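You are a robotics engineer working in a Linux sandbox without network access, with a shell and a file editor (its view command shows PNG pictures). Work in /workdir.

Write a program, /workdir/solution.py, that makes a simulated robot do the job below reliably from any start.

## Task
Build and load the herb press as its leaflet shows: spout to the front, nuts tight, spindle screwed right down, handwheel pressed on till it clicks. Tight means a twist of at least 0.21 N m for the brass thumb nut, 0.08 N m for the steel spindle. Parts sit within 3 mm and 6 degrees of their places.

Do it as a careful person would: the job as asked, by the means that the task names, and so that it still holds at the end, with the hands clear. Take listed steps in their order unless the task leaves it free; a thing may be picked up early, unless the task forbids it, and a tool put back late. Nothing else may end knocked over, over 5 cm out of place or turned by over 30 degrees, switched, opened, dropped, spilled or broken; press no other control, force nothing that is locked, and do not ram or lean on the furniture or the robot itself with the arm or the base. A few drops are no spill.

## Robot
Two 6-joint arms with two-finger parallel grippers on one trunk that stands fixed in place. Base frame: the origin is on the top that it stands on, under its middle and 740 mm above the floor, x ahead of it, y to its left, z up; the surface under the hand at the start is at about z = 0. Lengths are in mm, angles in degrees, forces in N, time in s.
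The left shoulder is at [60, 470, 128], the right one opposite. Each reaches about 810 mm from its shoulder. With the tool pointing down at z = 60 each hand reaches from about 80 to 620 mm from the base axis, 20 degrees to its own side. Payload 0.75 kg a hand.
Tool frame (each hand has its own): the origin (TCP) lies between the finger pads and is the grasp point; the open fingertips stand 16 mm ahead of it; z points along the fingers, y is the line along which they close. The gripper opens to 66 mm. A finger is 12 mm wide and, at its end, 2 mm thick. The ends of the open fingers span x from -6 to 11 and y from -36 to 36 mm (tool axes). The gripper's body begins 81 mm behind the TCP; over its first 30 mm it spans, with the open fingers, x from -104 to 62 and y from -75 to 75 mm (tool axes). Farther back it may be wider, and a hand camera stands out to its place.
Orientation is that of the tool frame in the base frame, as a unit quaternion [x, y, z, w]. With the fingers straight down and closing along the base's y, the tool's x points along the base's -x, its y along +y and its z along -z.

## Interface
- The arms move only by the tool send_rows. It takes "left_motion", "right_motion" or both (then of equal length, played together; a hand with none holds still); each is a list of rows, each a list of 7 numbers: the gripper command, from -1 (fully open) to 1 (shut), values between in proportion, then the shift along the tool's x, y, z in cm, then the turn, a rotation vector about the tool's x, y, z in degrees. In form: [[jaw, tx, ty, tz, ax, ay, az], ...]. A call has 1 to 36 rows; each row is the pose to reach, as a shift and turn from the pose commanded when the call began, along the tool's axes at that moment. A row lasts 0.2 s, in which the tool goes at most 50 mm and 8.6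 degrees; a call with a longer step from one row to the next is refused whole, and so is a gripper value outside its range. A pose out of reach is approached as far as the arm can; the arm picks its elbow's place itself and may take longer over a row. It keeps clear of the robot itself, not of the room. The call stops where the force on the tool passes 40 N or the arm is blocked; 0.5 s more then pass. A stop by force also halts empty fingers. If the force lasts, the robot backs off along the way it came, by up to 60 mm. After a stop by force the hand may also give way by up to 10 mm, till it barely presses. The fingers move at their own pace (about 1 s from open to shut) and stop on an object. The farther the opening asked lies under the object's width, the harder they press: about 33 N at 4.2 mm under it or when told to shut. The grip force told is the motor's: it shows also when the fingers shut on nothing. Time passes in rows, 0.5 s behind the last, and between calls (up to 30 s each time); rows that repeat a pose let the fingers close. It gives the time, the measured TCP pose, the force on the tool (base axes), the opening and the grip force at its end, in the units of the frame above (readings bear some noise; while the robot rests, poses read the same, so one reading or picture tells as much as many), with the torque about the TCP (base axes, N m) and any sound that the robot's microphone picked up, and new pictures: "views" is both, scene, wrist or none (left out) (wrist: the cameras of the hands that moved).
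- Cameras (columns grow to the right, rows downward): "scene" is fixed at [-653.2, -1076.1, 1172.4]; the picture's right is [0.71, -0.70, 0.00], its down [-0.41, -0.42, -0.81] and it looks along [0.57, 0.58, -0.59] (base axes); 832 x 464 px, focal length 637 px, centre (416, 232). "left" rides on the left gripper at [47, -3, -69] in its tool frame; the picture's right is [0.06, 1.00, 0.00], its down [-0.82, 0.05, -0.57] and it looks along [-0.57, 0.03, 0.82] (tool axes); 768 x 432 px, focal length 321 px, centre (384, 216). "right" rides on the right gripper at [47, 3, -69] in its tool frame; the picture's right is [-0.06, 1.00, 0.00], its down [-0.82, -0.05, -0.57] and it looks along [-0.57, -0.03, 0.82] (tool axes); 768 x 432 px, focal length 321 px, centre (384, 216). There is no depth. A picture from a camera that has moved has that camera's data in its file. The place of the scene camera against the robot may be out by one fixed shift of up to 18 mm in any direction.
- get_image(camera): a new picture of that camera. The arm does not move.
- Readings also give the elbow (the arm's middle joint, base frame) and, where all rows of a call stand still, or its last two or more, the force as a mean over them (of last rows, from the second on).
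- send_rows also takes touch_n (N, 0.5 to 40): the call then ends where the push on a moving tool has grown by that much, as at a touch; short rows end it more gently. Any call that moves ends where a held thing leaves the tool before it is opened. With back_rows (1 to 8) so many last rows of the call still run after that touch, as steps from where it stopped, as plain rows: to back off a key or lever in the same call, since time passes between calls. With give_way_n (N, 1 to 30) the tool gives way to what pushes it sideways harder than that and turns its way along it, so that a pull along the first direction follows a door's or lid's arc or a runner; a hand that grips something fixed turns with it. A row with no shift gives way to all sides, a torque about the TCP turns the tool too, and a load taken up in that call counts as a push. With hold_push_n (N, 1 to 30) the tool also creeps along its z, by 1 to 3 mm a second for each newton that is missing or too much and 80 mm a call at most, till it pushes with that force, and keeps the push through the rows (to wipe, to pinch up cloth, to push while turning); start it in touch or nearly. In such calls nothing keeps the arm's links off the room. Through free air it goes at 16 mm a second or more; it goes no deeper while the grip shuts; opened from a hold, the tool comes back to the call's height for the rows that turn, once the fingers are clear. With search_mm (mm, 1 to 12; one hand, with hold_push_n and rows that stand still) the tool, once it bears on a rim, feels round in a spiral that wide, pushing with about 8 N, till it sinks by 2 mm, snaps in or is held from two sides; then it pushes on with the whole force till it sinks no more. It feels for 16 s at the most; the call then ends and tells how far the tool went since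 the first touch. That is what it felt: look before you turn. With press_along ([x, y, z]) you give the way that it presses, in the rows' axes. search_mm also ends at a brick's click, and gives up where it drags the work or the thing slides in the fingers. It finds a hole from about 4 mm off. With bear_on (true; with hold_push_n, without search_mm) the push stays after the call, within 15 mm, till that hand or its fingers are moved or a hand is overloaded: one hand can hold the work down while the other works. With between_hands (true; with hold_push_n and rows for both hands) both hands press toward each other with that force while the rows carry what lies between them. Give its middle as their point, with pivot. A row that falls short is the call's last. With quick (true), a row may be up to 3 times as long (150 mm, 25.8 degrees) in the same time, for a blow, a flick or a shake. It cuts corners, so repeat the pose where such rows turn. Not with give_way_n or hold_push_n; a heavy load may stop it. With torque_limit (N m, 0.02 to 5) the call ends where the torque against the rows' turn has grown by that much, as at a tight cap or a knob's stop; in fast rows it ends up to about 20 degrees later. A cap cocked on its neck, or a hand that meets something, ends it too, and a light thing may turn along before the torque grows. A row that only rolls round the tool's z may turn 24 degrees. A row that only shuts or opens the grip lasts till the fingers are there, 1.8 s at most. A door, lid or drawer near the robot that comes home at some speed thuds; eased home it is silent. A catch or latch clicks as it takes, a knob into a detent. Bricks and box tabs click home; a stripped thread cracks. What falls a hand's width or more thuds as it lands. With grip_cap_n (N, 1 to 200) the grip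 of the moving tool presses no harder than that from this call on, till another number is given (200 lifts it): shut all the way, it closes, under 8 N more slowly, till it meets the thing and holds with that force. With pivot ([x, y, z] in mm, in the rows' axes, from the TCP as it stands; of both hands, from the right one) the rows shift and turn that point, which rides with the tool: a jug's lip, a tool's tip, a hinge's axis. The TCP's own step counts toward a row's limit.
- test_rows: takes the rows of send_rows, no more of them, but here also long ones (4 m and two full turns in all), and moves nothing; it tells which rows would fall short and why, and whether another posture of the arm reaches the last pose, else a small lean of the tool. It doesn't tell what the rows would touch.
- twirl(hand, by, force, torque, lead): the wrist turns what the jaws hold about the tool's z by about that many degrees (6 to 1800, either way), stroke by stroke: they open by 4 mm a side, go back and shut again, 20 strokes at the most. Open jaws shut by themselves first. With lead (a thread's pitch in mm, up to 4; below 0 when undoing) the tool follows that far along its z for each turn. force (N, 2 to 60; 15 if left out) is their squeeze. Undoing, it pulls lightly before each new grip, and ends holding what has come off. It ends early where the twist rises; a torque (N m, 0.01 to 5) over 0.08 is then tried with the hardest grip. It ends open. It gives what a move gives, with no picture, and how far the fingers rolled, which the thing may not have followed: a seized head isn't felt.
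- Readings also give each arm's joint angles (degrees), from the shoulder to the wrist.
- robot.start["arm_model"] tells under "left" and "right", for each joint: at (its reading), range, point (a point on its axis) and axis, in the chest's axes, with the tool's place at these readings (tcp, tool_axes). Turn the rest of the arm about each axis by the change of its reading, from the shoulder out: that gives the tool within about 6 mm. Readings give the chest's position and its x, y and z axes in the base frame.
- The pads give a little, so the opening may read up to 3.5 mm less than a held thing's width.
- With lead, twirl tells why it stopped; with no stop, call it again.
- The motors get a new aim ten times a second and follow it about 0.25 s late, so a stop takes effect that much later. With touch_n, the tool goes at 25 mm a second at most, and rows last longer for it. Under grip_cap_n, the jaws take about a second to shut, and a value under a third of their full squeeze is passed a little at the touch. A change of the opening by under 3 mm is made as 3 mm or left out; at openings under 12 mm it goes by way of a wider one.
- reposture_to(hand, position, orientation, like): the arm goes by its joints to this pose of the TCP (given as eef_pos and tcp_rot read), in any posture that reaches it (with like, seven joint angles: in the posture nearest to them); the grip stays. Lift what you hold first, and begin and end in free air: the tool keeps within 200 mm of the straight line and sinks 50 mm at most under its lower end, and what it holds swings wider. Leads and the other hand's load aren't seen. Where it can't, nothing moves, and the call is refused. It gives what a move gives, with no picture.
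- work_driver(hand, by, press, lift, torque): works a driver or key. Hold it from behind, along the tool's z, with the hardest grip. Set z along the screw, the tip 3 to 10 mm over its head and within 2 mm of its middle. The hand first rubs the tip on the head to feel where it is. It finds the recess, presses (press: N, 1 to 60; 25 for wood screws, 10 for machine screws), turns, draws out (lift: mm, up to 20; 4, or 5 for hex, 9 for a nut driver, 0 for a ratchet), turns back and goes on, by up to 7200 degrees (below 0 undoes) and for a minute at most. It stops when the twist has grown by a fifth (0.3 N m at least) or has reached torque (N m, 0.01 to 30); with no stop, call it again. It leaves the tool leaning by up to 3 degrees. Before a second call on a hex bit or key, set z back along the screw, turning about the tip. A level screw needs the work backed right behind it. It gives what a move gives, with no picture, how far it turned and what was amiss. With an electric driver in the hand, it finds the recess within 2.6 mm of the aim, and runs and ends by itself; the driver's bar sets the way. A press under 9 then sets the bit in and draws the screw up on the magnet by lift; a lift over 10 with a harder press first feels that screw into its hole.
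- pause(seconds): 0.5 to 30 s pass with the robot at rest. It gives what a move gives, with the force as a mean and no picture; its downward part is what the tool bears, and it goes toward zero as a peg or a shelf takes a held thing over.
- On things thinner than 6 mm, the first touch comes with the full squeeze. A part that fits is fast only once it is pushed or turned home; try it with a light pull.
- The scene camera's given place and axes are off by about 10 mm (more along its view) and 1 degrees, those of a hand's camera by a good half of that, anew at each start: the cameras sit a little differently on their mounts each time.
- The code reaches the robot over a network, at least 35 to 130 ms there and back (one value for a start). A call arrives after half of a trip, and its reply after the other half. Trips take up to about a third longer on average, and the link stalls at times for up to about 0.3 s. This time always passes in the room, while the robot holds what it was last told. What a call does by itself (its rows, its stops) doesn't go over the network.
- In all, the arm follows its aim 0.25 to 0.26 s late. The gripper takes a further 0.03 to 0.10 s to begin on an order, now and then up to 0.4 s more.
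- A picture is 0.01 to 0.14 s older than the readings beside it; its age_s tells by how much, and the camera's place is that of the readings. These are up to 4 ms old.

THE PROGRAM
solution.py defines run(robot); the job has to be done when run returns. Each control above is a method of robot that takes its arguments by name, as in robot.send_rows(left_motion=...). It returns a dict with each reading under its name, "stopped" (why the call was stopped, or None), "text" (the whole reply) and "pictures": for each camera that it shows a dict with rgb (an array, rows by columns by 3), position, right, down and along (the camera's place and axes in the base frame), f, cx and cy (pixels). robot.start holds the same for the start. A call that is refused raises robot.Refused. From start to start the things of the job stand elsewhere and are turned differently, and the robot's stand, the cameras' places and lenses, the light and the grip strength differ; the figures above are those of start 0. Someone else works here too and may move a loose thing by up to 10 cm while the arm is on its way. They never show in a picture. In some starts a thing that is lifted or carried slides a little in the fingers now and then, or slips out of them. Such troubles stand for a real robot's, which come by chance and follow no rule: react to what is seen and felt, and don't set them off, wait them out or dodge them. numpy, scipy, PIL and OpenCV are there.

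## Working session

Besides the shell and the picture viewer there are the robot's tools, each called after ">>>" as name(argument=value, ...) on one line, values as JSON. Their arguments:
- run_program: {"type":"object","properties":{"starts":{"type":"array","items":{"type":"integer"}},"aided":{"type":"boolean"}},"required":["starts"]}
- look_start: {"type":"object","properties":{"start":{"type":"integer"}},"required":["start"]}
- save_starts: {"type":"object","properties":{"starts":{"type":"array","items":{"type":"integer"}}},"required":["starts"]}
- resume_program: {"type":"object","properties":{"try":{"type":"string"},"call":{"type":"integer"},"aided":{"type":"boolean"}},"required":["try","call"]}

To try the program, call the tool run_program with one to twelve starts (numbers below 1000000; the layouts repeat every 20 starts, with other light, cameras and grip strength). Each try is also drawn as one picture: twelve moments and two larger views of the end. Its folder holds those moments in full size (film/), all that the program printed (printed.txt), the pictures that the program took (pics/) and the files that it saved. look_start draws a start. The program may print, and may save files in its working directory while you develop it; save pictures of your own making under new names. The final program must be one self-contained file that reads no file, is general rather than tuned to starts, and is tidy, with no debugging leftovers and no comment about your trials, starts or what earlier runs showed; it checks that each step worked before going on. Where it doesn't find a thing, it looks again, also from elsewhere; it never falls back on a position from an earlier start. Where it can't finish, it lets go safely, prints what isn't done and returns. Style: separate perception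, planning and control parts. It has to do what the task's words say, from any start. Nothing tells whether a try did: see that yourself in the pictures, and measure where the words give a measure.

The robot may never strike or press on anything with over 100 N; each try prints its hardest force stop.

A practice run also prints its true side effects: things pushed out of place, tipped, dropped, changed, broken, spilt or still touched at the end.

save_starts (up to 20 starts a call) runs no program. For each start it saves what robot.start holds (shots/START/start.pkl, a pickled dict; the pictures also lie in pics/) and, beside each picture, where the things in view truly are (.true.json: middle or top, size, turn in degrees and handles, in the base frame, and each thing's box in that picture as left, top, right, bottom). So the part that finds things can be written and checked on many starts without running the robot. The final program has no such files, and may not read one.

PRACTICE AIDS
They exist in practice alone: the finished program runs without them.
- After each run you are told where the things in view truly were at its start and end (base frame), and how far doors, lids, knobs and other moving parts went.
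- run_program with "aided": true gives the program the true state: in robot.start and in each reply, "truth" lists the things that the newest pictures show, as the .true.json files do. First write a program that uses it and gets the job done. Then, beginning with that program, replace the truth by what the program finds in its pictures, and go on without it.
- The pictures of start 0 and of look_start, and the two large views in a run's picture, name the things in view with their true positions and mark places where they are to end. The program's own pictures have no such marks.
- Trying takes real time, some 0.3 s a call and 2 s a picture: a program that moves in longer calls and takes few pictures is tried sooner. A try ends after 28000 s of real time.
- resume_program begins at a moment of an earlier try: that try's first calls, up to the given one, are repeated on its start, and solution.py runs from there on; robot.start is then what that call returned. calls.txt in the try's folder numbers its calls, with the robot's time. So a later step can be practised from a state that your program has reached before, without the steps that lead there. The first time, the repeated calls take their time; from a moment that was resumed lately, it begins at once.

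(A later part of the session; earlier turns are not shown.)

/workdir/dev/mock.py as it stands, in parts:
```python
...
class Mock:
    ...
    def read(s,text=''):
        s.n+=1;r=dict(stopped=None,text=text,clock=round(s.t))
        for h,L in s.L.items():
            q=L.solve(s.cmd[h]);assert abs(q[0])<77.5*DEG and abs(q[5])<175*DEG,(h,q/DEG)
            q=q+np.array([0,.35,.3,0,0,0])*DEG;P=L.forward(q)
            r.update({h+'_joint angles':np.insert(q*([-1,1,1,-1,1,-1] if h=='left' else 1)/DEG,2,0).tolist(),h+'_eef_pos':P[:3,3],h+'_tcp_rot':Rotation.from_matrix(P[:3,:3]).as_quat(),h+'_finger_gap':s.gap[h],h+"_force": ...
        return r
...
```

```bash
cd /workdir && sed -n 140,420p src/f_skills.py; cat src/g_job.py
```

```text
                    return
        if seen is None:
            raise Lost(thing, "is not in its place")
        thing.pose = seen.pose
        raise Trouble(f"the {kind.name} sits badly")

    # ---- picking

    def approach(self, thing, move, hover):
        """Brings the open fingers to above a thing, looking at it on the way; gives the tool's pose for the grasp."""
        arm, grasp, kind = move.arm, move.grasp, thing.kind
        obstacles = Obstacles(self.scene, thing)
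        _, pose = self.planner.best_twin(arm, kind, thing.pose, grasp.approach, grasp.width, obstacles, 12)
        if pose is None:
            raise Trouble(f"the {kind.name} can't be reached")
        thing.pose, tool = pose, pose @ grasp.approach
        _, gap = obstacles.cost(tool, grasp.width)
        depth = thing.body.bounds[1][2] - Body(finger_shape(round(gap)), tool).bounds[0][2]
        self.set_gap(arm, gap)
        self.travel(arm, shifted(tool, (depth + 28) * UP))
        for shift in ((3, 3, 1.5), (1, 1, 0.8)):
            upright = kind.round and plumb(thing.pose)
            seen = self.scene.locate(self.look(arm), thing, shift, (0.2, 0.2, 0.1 if upright else 1.5 * shift[0]))
            if seen is None:
                raise Lost(thing, "is not where it was")
            thing.pose, tool = seen, seen @ grasp.approach
            arm.align(shifted(tool, depth * UP), FINGERTIPS, hover, across=1.8, turn=1.5, tries=3)
        return tool

    def pick(self, thing, move):
        arm, grasp = move.arm, move.grasp
        self.planner.failures[thing, arm, grasp] += 1
        tool, gap = self.approach(thing, move, 5), arm.gap
        arm.align(tool, FINGERTIPS, 4, across=0.6 if thing.kind in (NUT, SPINDLE) else 1.2, turn=0.7, tries=5)
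        short = arm.dip(FINGERTIPS, carry(tool, FINGERTIPS)[2])
        hold = Hold(thing, grasp, arm.pose)
        if short > 3 or not self._shut_on(arm, grasp):
            arm.set_gap(gap)
            self.withdraw(arm, thing)
            raise Lost(thing, "was missed by the fingers")
        self.planner.failures[thing, arm, grasp] = 0
        self.hold = hold

    @staticmethod
    def _shut_on(arm, grasp):
        arm.set_gap(0)
        return -4.5 < arm.gap - grasp.width < 3

    def lift(self, arm):
        """Draws the held thing out and up, clear of whatever peg or hole it stood on, and sees how it sits."""
        shift = self.planner.way_out(self.hold.thing)
        if shift.any():
            arm.glide(shifted(arm.pose, 1.2 * shift), step=4, learn=0)
        arm.glide(shifted(arm.pose, (self.hold.thing.kind.seat + 18) * UP), step=12)
        self.watch_hold(arm)

    def check_hold(self, arm):
        """Makes sure that what the hand held is still in it."""
        hold = self.hold
        if hold is not None:
            hold.thing.pose = arm.pose @ hold.grip
            if arm.gap < max(hold.grasp.width - 6, 0.8) or "left the tool" in arm.heard:
                self.hold = None
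                raise Lost(hold.thing, "slipped from the fingers")

    # ---- placing

    def bring(self, arm, goal, entry, leeway=0.0):
        """Carries the held thing to above its goal, over which it may be let go by some leeway.

        Gives the twin of the goal that it faces.
        """
        hold, kind = self.hold, self.hold.thing.kind
        _, goal = self.planner.best_twin(arm, kind, shifted(goal, leeway * UP), inverse(hold.grip), hold.grasp.width,
                                         Obstacles(self.scene, hold.thing), entry + 4 - goal[2, 3])
        if goal is None:
            raise Trouble(f"the {kind.name} can't be brought to its place as it is held")
        goal = shifted(goal, -leeway * UP)
        self.travel(arm, hold.tool_for(shifted(goal, (entry + self.INSPECTION_RISE - goal[2, 3]) * UP)))
        return goal

    def watch_hold(self, arm):
        self.check_hold(arm)
        self.hold.measure(self.look(arm))

    def steer(self, arm, pose, across=0.5):
        """Brings the held thing to just above a pose, from where it can dip down to it."""
        hold = self.hold
        turn = max(across, 0.35 if hold.thing.kind is BEAM else 0.7)
        arm.align(hold.tool_for(shifted(pose, -arm.creep(pose[:3, 3]))), hold.foot, 4.5, across, turn)
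        self.check_hold(arm)

    def lower(self, arm, goal):
        """Lowers the held thing straight down to a goal; tells whether it got there."""
        hold = self.hold
        while True:
            level = max(goal[2, 3], arm.height(hold.foot) - 20)
            if arm.height(hold.foot) > level + 6:
                arm.glide(hold.tool_for(shifted(goal, (level + 2 - goal[2, 3]) * UP)), step=4, learn=0)
            short = arm.dip(hold.foot, level, within=0.5 if level == goal[2, 3] else 4)
            self.check_hold(arm)
            if short > 4 or level == goal[2, 3]:
                return short < 2.2

    def insert(self, arm, goal, entry):
        """Finds the way into a fit from above it, and lowers the held thing to its goal."""
        for attempt, miss in enumerate(self.NEAR_MISSES):
            mouth = shifted(goal, (*miss, entry - 1 - goal[2, 3]))
            if attempt % 2 == 0:
                self.inspect(arm, mouth)
            self.steer(arm, mouth, 2.0)
            if self.hold.seems_to_have_slid(self.look(arm)):
                self.inspect(arm, mouth)
            self.steer(arm, mouth)
            end = self.planner.release_pose(self.hold, goal)
            inside = max(entry - 6, end[2, 3])
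            if arm.dip(self.hold.foot, inside) < 2.2 and (inside == end[2, 3] or self.lower(arm, end)):
                return
            arm.glide(self.hold.tool_for(shifted(mouth, 8 * UP)), step=8)
        raise Trouble(f"the {self.hold.thing.kind.name} does not go into its place")

    def inspect(self, arm, mouth):
        """Looks at the held thing from so high up that what it goes into isn't behind it in the picture."""
        if arm.height(self.hold.foot) < mouth[2, 3] + self.INSPECTION_RISE - 15:
            arm.glide(self.hold.tool_for(shifted(mouth, self.INSPECTION_RISE * UP)))
            arm.renew_aim(25)
        self.watch_hold(arm)

    def let_go(self, arm):
        """Opens the fingers, a little higher up if they catch on something, and draws the hand back."""
        hold, self.hold = self.hold, None
        hold.thing.pose, width = arm.pose @ hold.grip, hold.grasp.width
        gap = min(width + 9, Obstacles(self.scene, hold.thing).cost(arm.pose, width)[1])
        for _ in range(3):
            arm.set_gap(gap)
            if arm.gap > gap - 3:
                break
            arm.set_gap(max(width - 5, 0))
            arm.glide(shifted(arm.pose, 4 * UP), step=2)
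        else:
            arm.set_gap(gap)
        self.withdraw(arm, hold.thing)

    def withdraw(self, arm, thing):
        depth = thing.body.bounds[1][2] - Body(finger_shape(round(arm.gap)), arm.pose).bounds[0][2]
        if thing.kind is PILLAR and thing.pose[2, 3] > 6:
            depth += ROD_TOP - BEAM_TOP + 18
        arm.renew_aim()
        arm.glide(shifted(arm.pose, (max(depth, 0) + 22) * UP), step=8)

    def put_down(self, arm, goal):
        """Stands the held thing on the table."""
        thing = self.hold.thing
        goal = self.bring(arm, goal, goal[2, 3], leeway=4)
        self.watch_hold(arm)
        self.steer(arm, goal, 2.0)
        arm.dip(self.hold.foot, goal[2, 3] - 1.5, press=3)
        self.let_go(arm)
        thing.pose = goal

    def empty_hands(self):
        """Puts back where it came from what a hand still holds."""
        if self.hold is not None:
            arm, thing, origin = self.busy, self.hold.thing, self.hold.origin
            entry = origin[2, 3] + thing.kind.seat
            self.watch_hold(arm)
            self.insert(arm, self.bring(arm, origin, entry, leeway=4), entry)
            self.let_go(arm)

    def stand_clear(self):
        """Lets go of what is still held, once it bears on something, and takes the hands to the sides."""
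        try:
            self.empty_hands()
        except Trouble:
            if self.hold is not None:
                arm = self.busy
                while arm.height(self.hold.foot) > 0 and arm.dip(self.hold.foot, arm.height(self.hold.foot) - 8, 3) < 4:
                    pass
                self.let_go(arm)
        if self.busy is not None:
            self.rest(self.busy)

    # ---- screwing and pressing

    def screw(self, thing, pitch, twist):
        """Runs a thing down its thread, stroke by stroke, till it has taken well over this twist in two grips running.

        Gives the most twist that it took.
        """
        move = self.planner.regrasp(thing, 9 * DEG)
        arm, sink, enough = move.arm, pitch * self.STROKE / np.pi, max(twist + 0.06, 0.18)
        self.pick(thing, move)
        self.hold, taken = None, []
        for _ in range(30):
            if taken or not arm.roll(self.STROKE, 10, sink, torque_limit=0.1):
                most = self._tighten(arm, enough, twist + 0.11)
                taken = [*taken, most] if most > enough else []
            else:
                thing.pose = shifted(thing.pose, -sink * UP)
            arm.set_gap(move.grasp.width + 11)
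            if len(taken) == 2 or not self._regrip(arm, thing, move.grasp):
                break
        arm.set_gap(move.grasp.width + 11)
        self.withdraw(arm, thing)
        if len(taken) < 2:
            raise Trouble(f"the {thing.kind.name} is not tight")
        return max(taken)

    def _regrip(self, arm, thing, grasp):
        """Turns the open fingers back round a thing and shuts them on it anew; tells whether they hold it."""
        arm.renew_aim(25)
        arm.hoist(FINGERTIPS, self.ABOVE_BEAM)
        if not arm.roll(-self.STROKE, 22):
            return False
        seen = self.scene.locate(self.look(arm), thing, (0.4, 0.4, 1.5), (0.1, 0.1, 0.1))
        if seen is not None:
            thing.pose = shifted(thing.pose, (seen[2, 3] - thing.pose[2, 3]) * UP)
        pinch, goal = carry(inverse(grasp.pose), grasp.pinch), carry(thing.pose, grasp.pinch)
        miss = goal - carry(arm.pose, pinch)
        if np.linalg.norm(miss[:2]) > 2.2 or miss[2] > 2.2:
            arm.align(shifted(arm.pose, miss), pinch, 1.5, across=1.0, turn=1.5, tries=3)
        arm.dip(pinch, goal[2], within=1.2, press=2)
        arm.hoist(FINGERTIPS, self.ABOVE_BEAM)
        return self._shut_on(arm, grasp) and np.linalg.norm((goal - carry(arm.pose, pinch))[:2]) < 4.5

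    def _tighten(self, arm, enough, plenty):
        """Turns on by small steps till the twist is plenty, or enough and the fingers slip; gives the most twist."""
        last, most, slipping = 0.0, 0.0, 0
        for count in range(14):
            if most > plenty or slipping > 2 or (count > 6 and most < 0.11) or arm.q[5] > self.STROKE + 6 * DEG:
                break
            arm.roll(arm.q[5] + 3.5 * DEG, 4)
            last, mean = arm.twist, (last + arm.twist) / 2
            slipping = slipping + 1 if most > max(mean, enough) else 0
            most = max(most, mean)
        return most

    def press(self, thing):
        """Pushes on a thing's top with shut fingers, harder and harder, till it clicks."""
        move = self.planner.regrasp(thing, 17 * DEG)
        arm, axes = move.arm, self.approach(thing, move, 14)[:3, :3]
        tip = np.array([3.4 - 4 * np.sign(axes[2, 0]), 0, FINGERTIP])
        clicks = arm.clicks
        arm.set_gap(0)
        arm.align(frame(thing.top - axes @ tip, axes), tip, 8, across=1.0, turn=1.5)
        arm.dip(tip, thing.top[2] - 2, press=3)
        touching = arm.aim
        for _ in range(12):
            if arm.clicks > clicks or arm.thrust > 34 or arm.reply["stopped"]:
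                break
            arm.push(np.clip((38 - arm.thrust) / 4, 1.5, 5))
        arm.send([touching])
        self.withdraw(arm, thing)
        if arm.clicks == clicks:
            raise Trouble(f"the {thing.kind.name} does not click")
# ======================================================================================
# The job
# ======================================================================================

TRIES = 12


def place_of(scene, step, height=None):
    """Where a step's part is to sit, or to be at a height: as near to its place as the part that takes it allows."""
    pose = scene.base @ frame((*step.place[:2], height or step.place[2]))
    if step.on is not None:
        under = scene.in_press(step.on)
        off = ((under.top if under.kind in (CYLINDER, SPINDLE) else under.pose[:3, 3]) - pose[:3, 3]) * [1, 1, 0]
        pose = shifted(pose, off * max(1 - step.play / (np.linalg.norm(off) + 1e-9), 0))
    return pose


def make_room(worker, step):
    """Puts aside any other loose part that is in the way of a step's part."""
    for thing in worker.scene.under(Body(step.kind.shape, place_of(worker.scene, step))):
        if thing.kind is not step.kind:
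            move = worker.planner.aside(thing)
            worker.pick(thing, move)
            worker.lift(move.arm)
            worker.put_down(move.arm, move.goal)


def take_part(worker, things, goal, rise):
    """Takes up the handiest of these things so that it can reach a goal, by a stopover if need be."""
    for _ in range(4):
        plans = [(*worker.planner.carry(thing, goal, rise), thing) for thing in things]
        _, move, thing = min(plans, key=lambda plan: plan[0])
        worker.pick(thing, move)
        worker.lift(move.arm)
        if move.final:
            return move.arm, thing
        worker.put_down(move.arm, move.goal)
        things = [thing]
    raise Trouble(f"the {things[0].kind.name} can't be taken so that it reaches its place")


def part_already_set(worker, step):
    """Looks for any lost part of a step's kind; gives the part that is in the step's place already, if there is one."""
    for thing in worker.scene.loose(step.kind):
        highest = step.release if step.twist else step.place[2]
        place = place_of(worker.scene, step, np.clip(thing.pose[2, 3], step.place[2], highest))
        if np.linalg.norm((thing.middle - place[:3, 3])[:2]) < 40:
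            with contextlib.suppress(Trouble):
                worker.check_place(thing, place)
                return thing
        if thing.lost:
            worker.search(thing)
    return None


def set_part(worker, step):
    """Sets a step's part into its place, or onto the start of its thread; gives the part."""
    goal = place_of(worker.scene, step, step.release)
    arm, thing = take_part(worker, worker.scene.loose(step.kind), goal, step.entry + 6 - goal[2, 3])
    worker.insert(arm, worker.bring(arm, goal, step.entry), step.entry)
    worker.let_go(arm)
    worker.check_place(thing, goal if step.twist else place_of(worker.scene, step))
    return thing


def fit_part(worker, step):
    """Does one step of the leaflet."""
    make_room(worker, step)
    thing = part_already_set(worker, step) or set_part(worker, step)
    for allowance in (0.0, 0.3):
        if np.linalg.norm((thing.middle - carry(worker.scene.base, step.place))[:2]) > step.within + allowance:
            set_part(worker, step)
    if step.twist:
        twist = worker.screw(thing, step.pitch, step.twist)
        worker.check_place(thing, place_of(worker.scene, step))
        print(f"The {thing.kind.name} is tightened to {twist:.2f} N m.")
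    elif step.kind is HANDWHEEL:
        worker.press(thing)
        worker.check_place(thing, place_of(worker.scene, step))
        print(f"The {thing.kind.name} has clicked home.")
    worker.scene.fitted.append(thing)


def persist(action, worker, *arguments):
    """Does something, and begins it anew with empty hands whenever it goes wrong, up to a limit."""
    for left in reversed(range(TRIES)):
        try:
            worker.empty_hands()
            return action(worker, *arguments)
        except (Trouble, np.linalg.LinAlgError) as trouble:
            if not left:
                raise Trouble(trouble) from None
            print(f"Trying again: {trouble}.")


def run(robot):
    worker, steps = Worker(robot), list(LEAFLET)
    try:
        persist(Worker.survey, worker)
        while steps:
            persist(fit_part, worker, steps[0])
            del steps[0]
        print("The press is built and loaded.")
    except Trouble as trouble:
        print(f"Stopped: {trouble}. Not done: {', '.join(step.kind.name for step in steps)}.")
    try:
        worker.stand_clear()
    except Trouble as trouble:
        print(f"The hands could not be taken to the sides: {trouble}.")
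```

```bash
cd /workdir && cat src/d_planning.py src/e_control.py
```

```text
# ======================================================================================
# Planning: which hand takes a part, how, and along which way
# ======================================================================================

def shortfall(value, wanted):
    return max(1 - value / wanted, 0) ** 2


class Obstacles:
    """Points on all that a hand must keep clear of, except one thing."""

    WIDE, NARROW = 13.0, 7.0

    def __init__(self, scene, without=None):
        self.bodies = scene.bodies(without)
        self.known = np.vstack([body.cloud for body in self.bodies + ROBOT_BODIES])
        self.guessed = scene.table.cloud

    @staticmethod
    def _clearance(body, cloud):
        low, high = body.bounds
        near = cloud[(cloud[:, 2] > low[2] - 30) & (cloud[:, 1] > low[1] - 30) & (cloud[:, 1] < high[1] + 30)]
        near = near[(near[:, 0] > low[0] - 30) & (near[:, 0] < high[0] + 30)]
        return min(body.distance(near).min(), 30) if len(near) else 30

    def _finger_cost(self, tool, gap):
        fingers = Body(finger_shape(round(gap)), tool)
        clear = self._clearance(fingers, self.known)
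        if -0.3 < clear < 7:
            clear = min(clear, self.finger_room(tool, gap))
        if clear < -0.3 or fingers.bounds[0][2] < 0.5:
            return np.inf
        return 2 * shortfall(clear, 7) + shortfall(self._clearance(fingers, self.guessed), 9)

    def cost(self, tool, width):
        """How cramped a hand is that opens around something this wide, and how far it had best open.

        The cost is infinite where the hand would touch something.
        """
        palm, wide = Body(PALM, tool), min(width + self.WIDE, FULL_GAP)
        clear = min(self._clearance(palm, self.known), palm.bounds[0][2])
        if clear < 4:
            return np.inf, wide
        cost, gap = self._finger_cost(tool, wide), wide
        if cost > 0.6 and width + self.NARROW < wide:
            cost, gap = min((cost, gap), (self._finger_cost(tool, width + self.NARROW) + 0.6, width + self.NARROW))
        return cost + 3 * shortfall(clear, 25) + shortfall(self._clearance(palm, self.guessed), 20), gap

    def clearance(self, tool, gap, hold=None):
        """The least distance from a hand, with what it holds, to anything."""
        bodies = [Body(finger_shape(round(gap)), tool), Body(PALM, tool)]
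        bodies += [Body(hold.thing.kind.shape, tool @ hold.grip)] if hold else []
        return min(min(self._clearance(body, self.known), self._clearance(body, self.guessed) + 6,
                       body.bounds[0][2]) for body in bodies)

    def finger_room(self, tool, gap):
        """The least distance from the ends of the fingers to a known body."""
        ends = carry(tool, finger_ends(round(gap)))
        return min(body.distance(ends).min() for body in self.bodies)

    def room(self, tool):
        """The least distance from an empty hand to anything, however far it opens."""
        return min(self.clearance(tool, gap) for gap in (0, FULL_GAP / 2, FULL_GAP))


@dataclass
class Move:
    """One carry: an arm takes a thing by a grasp to a goal, which is a stopover unless it is final."""
    arm: object
    grasp: Grasp
    goal: np.ndarray
    final: bool = True


class Planner:
    """Chooses grasps, stopovers and routes; it counts how often an arm has failed to get hold of a thing by a grasp."""

    STOPOVER_COST, FAILURE_COST, MARGIN = 3.0, 1.5, 20.0

    def __init__(self, scene, arms):
        self.scene, self.arms = scene, arms
        self.failures = Counter()

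    @staticmethod
    def posture_cost(arm, tool, rise, least_slack):
        """How awkward a pose of the tool, and the pose so much above it, are for an arm."""
        if tool[2, 2] > -0.45:
            return np.inf
        slack = min(arm.calibration.slack(shifted(tool, z * UP)) for z in (0, rise))
        if slack < least_slack:
            return np.inf
        q, off_plumb = arm.calibration.rough_joints(tool), np.pi - tilt_of(tool)
        return (1.5 * shortfall(slack, 14) + 0.25 * (q[5] / np.pi) ** 2 + 0.3 * (q[3] / np.pi) ** 2
                + 0.5 * (off_plumb / (25 * DEG)) ** 2 + 80 * tool[2, 1] ** 2)

    def best_twin(self, arm, kind, pose, tool_in_part, width, obstacles, rise, least_slack=-5):
        """Of the poses that are the same to a part as this one, the handiest: (cost, pose)."""
        options = [(self.posture_cost(arm, pose @ twin @ tool_in_part, rise, least_slack), pose @ twin)
                   for twin in kind.twins]
        best = np.inf, None
        for cost, option in sorted(options, key=lambda item: item[0]):
            if cost >= best[0]:
                break
            cost += obstacles.cost(option @ tool_in_part, width)[0]
            if cost < best[0]:
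                best = cost, option
        return best

    def _costs(self, kind, pose, obstacles, choices, rise=15, taking=False):
        """The cost of each (arm, grasp) for setting down or taking a part at this pose, where it is possible."""
        costs = {}
        for arm, grasp in choices:
            tool_in_part = grasp.approach if taking else grasp.pose
            cost, _ = self.best_twin(arm, kind, pose, tool_in_part, grasp.width, obstacles, rise, 0)
            costs[arm, grasp] = cost + taking * grasp.cost
        return {choice: cost for choice, cost in costs.items() if cost < np.inf}

    def _choices(self, kind, most_lean=np.pi):
        return [(arm, grasp) for arm in self.arms for grasp in kind.grasps if abs(grasp.lean) <= most_lean]

    def _picks(self, thing, obstacles, most_lean=np.pi):
        """The cost of each (arm, grasp) by which a thing can be taken where it is."""
        costs = self._costs(thing.kind, thing.pose, obstacles, self._choices(thing.kind, most_lean), taking=True)
        return {choice: cost + self.FAILURE_COST * self.failures[(thing, *choice)] for choice, cost in costs.items()}

    def regrasp(self, thing, most_lean):
        """The handiest way to take hold of a thing where it is."""
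        costs = self._picks(thing, Obstacles(self.scene, thing), most_lean)
        if not costs:
            raise Trouble(f"no hand reaches the {thing.kind.name}")
        return Move(*min(costs, key=lambda choice: costs[choice] + abs(choice[1].lean) / (2 * DEG)), thing.pose)

    def carry(self, thing, goal, rise):
        """The next move that brings a thing toward its goal, and the cost of the whole way."""
        kind, obstacles = thing.kind, Obstacles(self.scene, thing)
        picks = self._picks(thing, obstacles)
        places = self._costs(kind, goal, obstacles, self._choices(kind), rise)
        options = [(picks[choice] + cost, Move(*choice, goal)) for choice, cost in places.items() if choice in picks]
        direct = min([cost for cost, _ in options], default=np.inf)
        if picks and places and direct > min(picks.values()) + min(places.values()) + self.STOPOVER_COST + 0.5:
            options += self._stopovers(thing, obstacles, picks, places)
        if not options:
            raise Trouble(f"no way was found to bring the {kind.name} to its place")
        return min(options, key=lambda option: option[0])

    def aside(self, thing):
        """A move that puts a thing down on a free spot."""
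        obstacles = Obstacles(self.scene, thing)
        picks = self._picks(thing, obstacles)
        options = picks and self._stopovers(thing, obstacles, picks, dict.fromkeys(self._choices(thing.kind, 0.3), 0))
        if not options:
            raise Trouble(f"the {thing.kind.name} can't be moved out of the way")
        return min(options, key=lambda option: option[0])[1]

    def _stopovers(self, thing, obstacles, picks, places):
        """Ways by a spot on the table where the part is put down and taken anew."""
        kind = thing.kind
        picks, places = ({choice: costs[choice] for choice in sorted(costs, key=costs.get)[:30]}
                         for costs in (picks, places))
        turns = [frame(rotation=rot_z(yaw * DEG)) for yaw in range(0, 360, 45)]
        rests = [] if kind is SPINDLE else turns[:1] if kind.round else turns
        if tilt_of(thing.pose) > 0.5 or kind is SPINDLE:
            rests += [turn @ rest for turn in turns for rest in kind.tipped]
        options = []
        for spot in self._free_spots(kind, obstacles, *(min(costs, key=costs.get)[0] for costs in (picks, places))):
            for pose in (shifted(rest, spot - carry(rest, (0, 0, kind.height / 2)) * [1, 1, 0]) for rest in rests):
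                down = self._costs(kind, pose, obstacles, picks)
                up = self._costs(kind, pose, obstacles, places, taking=True)
                if down and up:
                    first = min(down, key=lambda choice: down[choice] + picks[choice])
                    cost = down[first] + picks[first] + min(up[choice] + places[choice] for choice in up)
                    options.append((cost + self.STOPOVER_COST, Move(*first, pose, final=False)))
        return options

    def _free_spots(self, kind, obstacles, *arms, count=5):
        """A few spots of bare table, apart from each other, that are near to these arms."""
        spots = level_grid((110, -380), (520, 380), 15, 0).reshape(-1, 3)
        room = np.minimum(cKDTree(obstacles.known[:, :2]).query(spots[:, :2])[0],
                          [self.scene.table.room_at(spot) for spot in spots]) - kind.span
        reach = np.max([np.linalg.norm((spots - arm.linkage.shoulder)[:, :2], axis=1) for arm in arms], axis=0)
        cost = np.maximum(reach - 500, 0) / 40 + np.maximum(55 - room, 0) / 25 + np.abs(spots[:, 0] - 250) / 500
        chosen = []
        for spot in spots[room > 10][np.argsort(cost[room > 10])]:
            if len(chosen) < count and all(np.linalg.norm(spot - other) > 40 for other in chosen):
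                chosen.append(spot)
        return chosen

    def way_out(self, thing):
        """The least shift that draws a thing on the table out from under the spout."""
        if self.scene.fitted and thing.body.bounds[0][2] < PLATE_TOP - 6:
            pan = self.scene.in_press(PAN).body.cloud
            column = np.vstack([pan - drop * UP for drop in (0, 8, 16, 24)])
            for shift in np.outer(stations(0, -45, -3), self.scene.base[:3, 0]):
                if thing.body.distance(column - shift).min() > 4:
                    return shift
        return np.zeros(3)

    def release_pose(self, hold, goal):
        """The lowest pose, at or a little above a goal, at which the fingers have room to let go of a thing."""
        obstacles = Obstacles(self.scene, hold.thing)
        for pose in (shifted(goal, rise * UP) for rise in stations(0, 10, 0.5)):
            if min(obstacles.finger_room(hold.tool_for(pose), hold.grasp.width + more) for more in (0, 3, 6)) > 1.5:
                return pose
        return goal

    def viewpoint(self, arm, point, distance, slant, heading=None):
        """A handy pose from which a hand's camera sees a point from this far, this much off the vertical."""
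        obstacles, options = Obstacles(self.scene), []
        ahead = np.arctan2(*(point - arm.linkage.shoulder)[1::-1])
        headings = range(-120, 121, 30) if heading is None else [heading]
        for turn, pitch in itertools.product(headings, range(-30, 41, 10)):
            facing = rot_z(ahead + turn * DEG)
            eye = point + distance * facing @ [-np.sin(slant), 0, np.cos(slant)]
            axes = facing @ rot_y(-pitch * DEG) @ FINGERS_DOWN
            tool = arm.calibration.reachable(frame(eye - axes @ arm.camera.mount[:3, 3], axes))
            aside = carry(inverse(tool @ arm.camera.mount), point)
            aside = np.linalg.norm(aside[:2]) / max(aside[2], 1)
            cost = self.posture_cost(arm, tool, 0, -5) + 6 * aside ** 2 + 0.3 * np.linalg.norm(
                twist_between(arm.pose, tool)[3:])
            if cost < np.inf and aside < 0.45 and obstacles.room(tool) > 12:
                options.append((cost, tool))
        return min(options, key=lambda option: option[0])[1] if options else None

    def route(self, arm, tool, hold=None):
        """Postures that take an arm, clear of everything, to a pose of its tool."""
        obstacles = Obstacles(self.scene, hold.thing if hold else None)
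        start, goal = arm.q, arm.calibration.posture(tool)
        best = -np.inf, None
        for back, inward, level in itertools.product((0, 45), (0, 90, -70), (0, 110, 150, 190, 230, 280)):
            way = self._climb(arm, start, back, level, inward) + self._climb(arm, goal, back, level, inward)[::-1]
            margin, least = self._margin(arm, way, obstacles, hold)
            if margin >= 0:
                return way[1:]
            if least > 0 and margin > best[0]:
                best = margin, way[1:]
        if best[1] is None:
            raise Trouble(f"the {arm.side} arm finds no free way")
        return best[1]

    def _climb(self, arm, q, back, level, inward):
        """Postures from q so far back along the fingers, straight up to a level, and there in toward the shoulder."""
        poses = [arm.calibration.pose(q) @ frame(-distance * UP) for distance in stations(0, back, 45)]
        poses += [shifted(poses[-1], rise * UP) for rise in stations(0, max(level - poses[-1][2, 3], 0), 45)[1:]]
        if inward:
            poses.append(shifted(poses[-1], inward * unit((arm.linkage.shoulder - poses[-1][:3, 3]) * [1, 1, 0])))
        return [q] + [arm.calibration.posture(pose) for pose in poses[1:]]

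    def _margin(self, arm, way, obstacles, hold):
        """By how much a way is clearer than it need be, and its least clearance; near its ends less is asked."""
        postures = [way[0]]
        for a, b in zip(way, way[1:]):
            postures += list(np.linspace(a, b, int(np.abs((b - a) * [5, 5, 5, 2, 2, 1]).max() / 0.17) + 2)[1:])
        poses = np.array([arm.calibration.pose(q) for q in postures])
        gone = np.r_[0, np.cumsum(np.linalg.norm(np.diff(poses[:, :3, 3], axis=0), axis=1))]
        clear = np.array([obstacles.clearance(pose, arm.gap, hold) for pose in poses])
        wanted = np.minimum(np.minimum(clear[0] + 0.25 * gone, clear[-1] + 0.25 * (gone[-1] - gone)) - 4, self.MARGIN)
        return (clear - wanted).min(), clear.min() - min(clear[0], clear[-1], 2) + 2
# ======================================================================================
# Control: moving a soft arm with friction in its joints
# ======================================================================================

class Arm:
    """One arm. Poses given to it and told by it are true ones, in the frame of the table."""

    ROW_SHIFT, ROW_TURN, ROWS = 48.0, 8.3 * DEG, 20
    SHOULDER = np.eye(6)[1]
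    STIFFNESS = np.array([5, 5, 6.5, 1, 1, 0.22]) * 1000 / DEG
    SHAKE = np.array([0.2, 0, 0.42, 0.3, 0.5, 0.35]) * DEG

    def __init__(self, robot, side):
        self.robot, self.side = robot, side
        start = robot.start
        self.linkage = Linkage(np.add(start["chest position"], start["arm_model"][side]["point"][1]))
        self.camera = Camera(side, self.linkage)
        self.calibration = self.camera.calibration
        self.jaw, self.clicks = -1.0, 0
        self.lead_trim = {True: np.zeros(6), False: np.zeros(6)}
        self._read(start)
        self._guess_aim()

    # ---- readings

    def _read(self, reply):
        self.reply = reply
        angles = np.delete(reply[f"{self.side}_joint angles"], 2) * DEG
        q = angles * ([-1, 1, 1, -1, 1, -1] if self.side == "left" else 1)
        pose = frame(reply[f"{self.side}_eef_pos"], Rotation.from_quat(reply[f"{self.side}_tcp_rot"]).as_matrix())
        weights = np.r_[np.full(3, 1 / 0.08), np.full(3, 1 / (0.06 * DEG))]
        slope = np.vstack([self.linkage.jacobian(q) * weights[:, None], np.eye(6) / (0.035 * DEG)])
        miss = np.r_[twist_between(self.linkage.forward(q), pose) * weights, np.zeros(6)]
        self.q = q + np.linalg.lstsq(slope, miss, rcond=None)[0]
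        self.gap = float(reply[f"{self.side}_finger_gap"])

    def _play(self, rows, **options):
        """Plays rows; tells whether they ran to their end."""
        try:
            self._read(self.robot.send_rows(**{f"{self.side}_motion": rows}, **options))
        except self.robot.Refused as refusal:
            raise Trouble(f"a move was refused: {refusal}") from None
        self.steady, self.aim_age = False, self.aim_age + 1
        self.clicks += "click" in self.heard or "snap" in self.heard
        return not self.reply["stopped"] and "short by" not in self.heard

    @property
    def pose(self):
        return self.calibration.pose(self.q)

    @property
    def heard(self):
        return self.reply["text"].lower()

    def look(self):
        return Shot(self.robot.get_image(camera=self.side)["pictures"][self.side], self.camera, self.q, self.gap)

    # ---- the motors' aim

    def _lead(self, q, rising):
        """How far the aim has to be ahead of a joint to keep it turning against weight and friction."""
        load = np.hypot(*(self.linkage.forward(q)[:2, 3] - self.linkage.shoulder[:2])) / 490
        sag = np.array([0, 1.15 * load, 0.45, 0, 0, 0])
        friction = np.array([0.11, 0.4 + 0.45 * load, 0.35, 0.14, 0.2, 0.15])
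        trim = np.where(rising, self.lead_trim[True], self.lead_trim[False])
        return (np.where(rising, friction, -friction) - sag) * DEG + trim

    def _middle(self, q):
        """The aim at which the joints rest at q with no load on their friction."""
        return q + (self._lead(q, True) + self._lead(q, False)) / 2

    def _trim(self, rising, short):
        """Learns from joints that fell short; in an outstretched arm, elbow and wrist scatter too much to tell."""
        trust = min(2 * np.sin((self.q[2] - Linkage.CRANK) / 2), 1) ** 2
        short = np.clip(short, -0.4 * DEG, 0.4 * DEG) * [1, 1, trust, 1, trust, 1]
        self.lead_trim[rising] = np.clip(self.lead_trim[rising] + short, -DEG, DEG)

    def _guess_aim(self):
        self.aim, self.aim_age, self.steady = self._middle(self.q), np.inf, False

    def renew_aim(self, age=np.inf):
        """Gives the motors an aim that is known again, if a call ended early or so many calls have been made since.

        Rows are relative, so that their small errors add up.
        """
        if self.aim_age >= age:
            pose = self.linkage.forward(self.aim)
            try:
                self._read(self.robot.reposture_to(
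                    hand=self.side, position=pose[:3, 3].tolist(),
                    orientation=Rotation.from_matrix(pose[:3, :3]).as_quat().tolist(),
                    like=self.reply[f"{self.side}_joint angles"]))
                self.aim_age = 0
            except self.robot.Refused:
                pass

    def _steps(self, start, end, pace=1.0):
        """The postures from start to end that are a row's length apart."""
        for count in itertools.count(1):
            path = np.linspace(start, end, count + 1)
            poses = [self.linkage.forward(q) for q in path]
            twists = np.array([twist_between(a, b) for a, b in zip(poses, poses[1:])])
            if (np.linalg.norm(twists[:, :3], axis=1).max() < pace * self.ROW_SHIFT
                    and np.linalg.norm(twists[:, 3:], axis=1).max() < pace * self.ROW_TURN
                    and np.abs(path[1] - path[0]).max() < 14 * DEG):
                return list(path[1:])

    def send(self, aims, **options):
        """Sends the motors along these aims; tells whether they were all played."""
        aims = [q for a, b in zip([self.aim, *aims], aims) for q in self._steps(a, b)]
        for first in range(0, len(aims), self.ROWS):
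            origin, rows = inverse(self.linkage.forward(self.aim)), []
            for aim in aims[first:first + self.ROWS]:
                step = origin @ self.linkage.forward(aim)
                rows.append([self.jaw, *(step[:3, 3] / 10).tolist(), *(rot_log(step[:3, :3]) / DEG).tolist()])
            played, self.aim = self._play(rows, **options), aim
            astray = np.linalg.norm(twist_between(self.linkage.forward(aim), self.linkage.forward(self.q))[:3])
            if not played or astray > 45 or np.abs(aim - self.q)[3::2].max() > 15 * DEG:
                self._guess_aim()
                return False
        return True

    def follow(self, path, learn=0.5, rest=1, **options):
        """Takes the joints through these readings, with the aim leading each by its friction."""
        aims, aim, last = [], self.aim, self.q
        moved, rising = np.zeros(6, bool), np.zeros(6, bool)
        for q in path:
            turning = np.abs(q - last) > 0.015 * DEG
            rising, moved = np.where(turning, q > last, rising), moved | turning
            aim, last = np.where(turning, q + self._lead(q, rising), aim), np.where(turning, q, last)
            aims.append(aim)
        if not self.send(aims + [aim] * rest, **options):
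            return False
        for way in (True, False):
            self._trim(way, learn * (last - self.q) * (moved & (rising == way)))
        return True

    # ---- moves

    def swing(self, postures, pace=0.9):
        """Moves through free air, joint by joint, from posture to posture."""
        self.renew_aim(12)
        return self.follow([q for a, b in zip([self.q, *postures], postures) for q in self._steps(a, b, pace)], 0.3)

    def glide(self, pose, step=20.0, learn=0.3, **options):
        """Moves the tool along a straight line."""
        start, twist = self.pose, twist_between(self.pose, pose)
        count = int(max(np.linalg.norm(twist[:3]) / step, np.linalg.norm(twist[3:]) / (5 * DEG))) + 1
        poses = [displaced(start, twist * (k + 1) / count) for k in range(count)]
        return self.follow([self.calibration.posture(p) for p in poses], learn, **options)

    def _nodded(self, q, point, z):
        """The posture q with the shoulder turned so that a point that rides with the tool is at a height."""
        for _ in range(2):
            here = carry(self.calibration.pose(q), point)
            q = q + self.SHOULDER * (z - here[2]) / self.linkage.jacobian(q, here)[2, 1]
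        return q

    def height(self, point):
        return carry(self.pose, point)[2]

    def _near(self, pose, point, across, turn):
        """Whether the shoulder alone would bring the tool to a pose, within so many mm and degrees."""
        goal = carry(pose, point)
        there = self.calibration.pose(self._nodded(self.q, point, goal[2]))
        return (np.linalg.norm(carry(there, point) - goal) < across
                and np.linalg.norm(twist_between(there, pose)[3:]) < turn * DEG)

    def align(self, pose, point, hover, across=0.5, turn=0.6, tries=7):
        """Hovers so that the shoulder alone can bring the tool down to a pose.

        A fading shake leaves the other joints in the middle of their friction, where they stay put on the
        way down. across bounds the error, in mm, of a point that rides with the tool, turn the tool's in degrees.
        """
        pose = self.calibration.reachable(pose, point)
        waiting = self._nodded(self.calibration.joints(pose), point, carry(pose, point)[2] + hover)
        if np.linalg.norm(twist_between(self.pose, self.calibration.pose(waiting))[:3]) > 4:
            self.glide(self.calibration.pose(waiting), step=8)
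        for _ in range(tries):
            if (self.steady or across > 1) and self._near(pose, point, across, turn):
                return True
            if not -0.35 * DEG < self.q[1] - waiting[1] < 0.15 * DEG:
                self.follow([np.where(self.SHOULDER, waiting, self.q)], rest=0)
            middle = self._middle(np.where(self.SHOULDER, self.q, waiting))
            self.steady = self.send([middle + swing * self.SHAKE for swing in (-1.5, 1.2, -0.9, 0.65, -0.4, 0.2, 0)])
            for way in (True, False):
                self._trim(way, 0.55 * (waiting - self.q) * (1 - self.SHOULDER))
        return self._near(pose, point, across, turn)

    def creep(self, place):
        """How far the elbow lets the tool drift while it dips to a place."""
        away = place - self.linkage.shoulder
        return 0.005 * away[2] * unit(away * [1, 1, 0])

    def dip(self, point, z, within=0.5, press=5.0):
        """Lowers a point to a height by the shoulder alone; gives how far above it the point stays.

        The motor's aim goes no more than press mm beyond where the arm should come free.
        """
        start = self.height(point)
        if start > z + within:
            raised = np.clip(300 * (self.aim - self._middle(self.q))[2] - 1.5, 0, 6)
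            drops = stations(0, max(start - z - 1.5 - raised, 0.3), 2.5)[1:]
            self.follow([self._nodded(self.q, point, start - drop) for drop in drops], learn=0)
        for _ in range(8):
            above = self.height(point) - z
            more = min(above, 2.0, press)
            if above <= within or more < 0.3 or self.thrust > 14:
                break
            press -= more
            self.send([self.aim + self._nodded(self.q, point, self.height(point) - more) - self.q])
        return self.height(point) - z

    def hoist(self, point, z):
        """Raises a point by the shoulder alone, if it is below a height."""
        if self.height(point) < z:
            self.follow([self._nodded(self.q, point, z)], learn=0)
        for _ in range(6):
            if self.height(point) < z:
                self.send([self.aim + self._nodded(self.q, point, self.height(point) + 2) - self.q])

    def set_gap(self, gap, **options):
        """Opens or shuts the fingers while the arm stands still."""
        self.jaw = float(np.clip(1 - 2 * gap / FULL_GAP, -1, 1))
        self.send([self.aim] * 2, **options)

    def roll(self, angle, pace, sink=0.0, **options):
        """Works the fingers, then turns the last joint to an angle, at so many degrees a row, while sinking.

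        Tells whether the joint got there.
        """
        turn = angle - self.q[5]
        shares = np.linspace(0, 1, int(abs(turn) / (pace * DEG)) + 2)
        rows = [[self.jaw, 0, 0, share * sink / 10, 0, 0, share * turn / DEG] for share in shares]
        played = self._play(rows, **options)
        self.aim = self.linkage.solve(self.linkage.forward(self.aim) @ frame(sink * UP, rot_z(turn)))
        if not played:
            self._guess_aim()
        return played and abs(angle - self.q[5]) < 4 * DEG

    @property
    def twist(self):
        """The torque with which the hand turns what it holds."""
        return -np.dot(self.reply[f"{self.side}_moment"], self.pose[:3, 2])

    @property
    def thrust(self):
        """The force with which the hand presses down."""
        return self.reply[f"{self.side}_force"][2]

    def push(self, force):
        """Winds the motors' aim on so that the tool, which bears on something, presses down by so much harder."""
        self.send([self.aim - force * self.linkage.jacobian(self.q)[2] / self.STIFFNESS] * 2)
```

```bash
cd /workdir && cp solution.py /tmp/solution_v3.py && rm -rf /tmp/src_v3 && cp -r src /tmp/src_v3 && python3 -c "import ast;ast.parse(open('solution.py').read())" && head -18 solution.py
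```

```text
"""Builds and loads the herb press with two arms.

The file has five parts: geometry, models of the robot and the things, perception, planning and control;
the job that uses them comes last. Lengths are in mm and angles in radians unless noted.
"""
import contextlib
import functools
import itertools
import math
from collections import Counter
from dataclasses import dataclass, field, replace

import cv2
import numpy as np
from scipy import linalg, ndimage
from scipy.spatial import ConvexHull, cKDTree
from scipy.spatial.transform import Rotation
```

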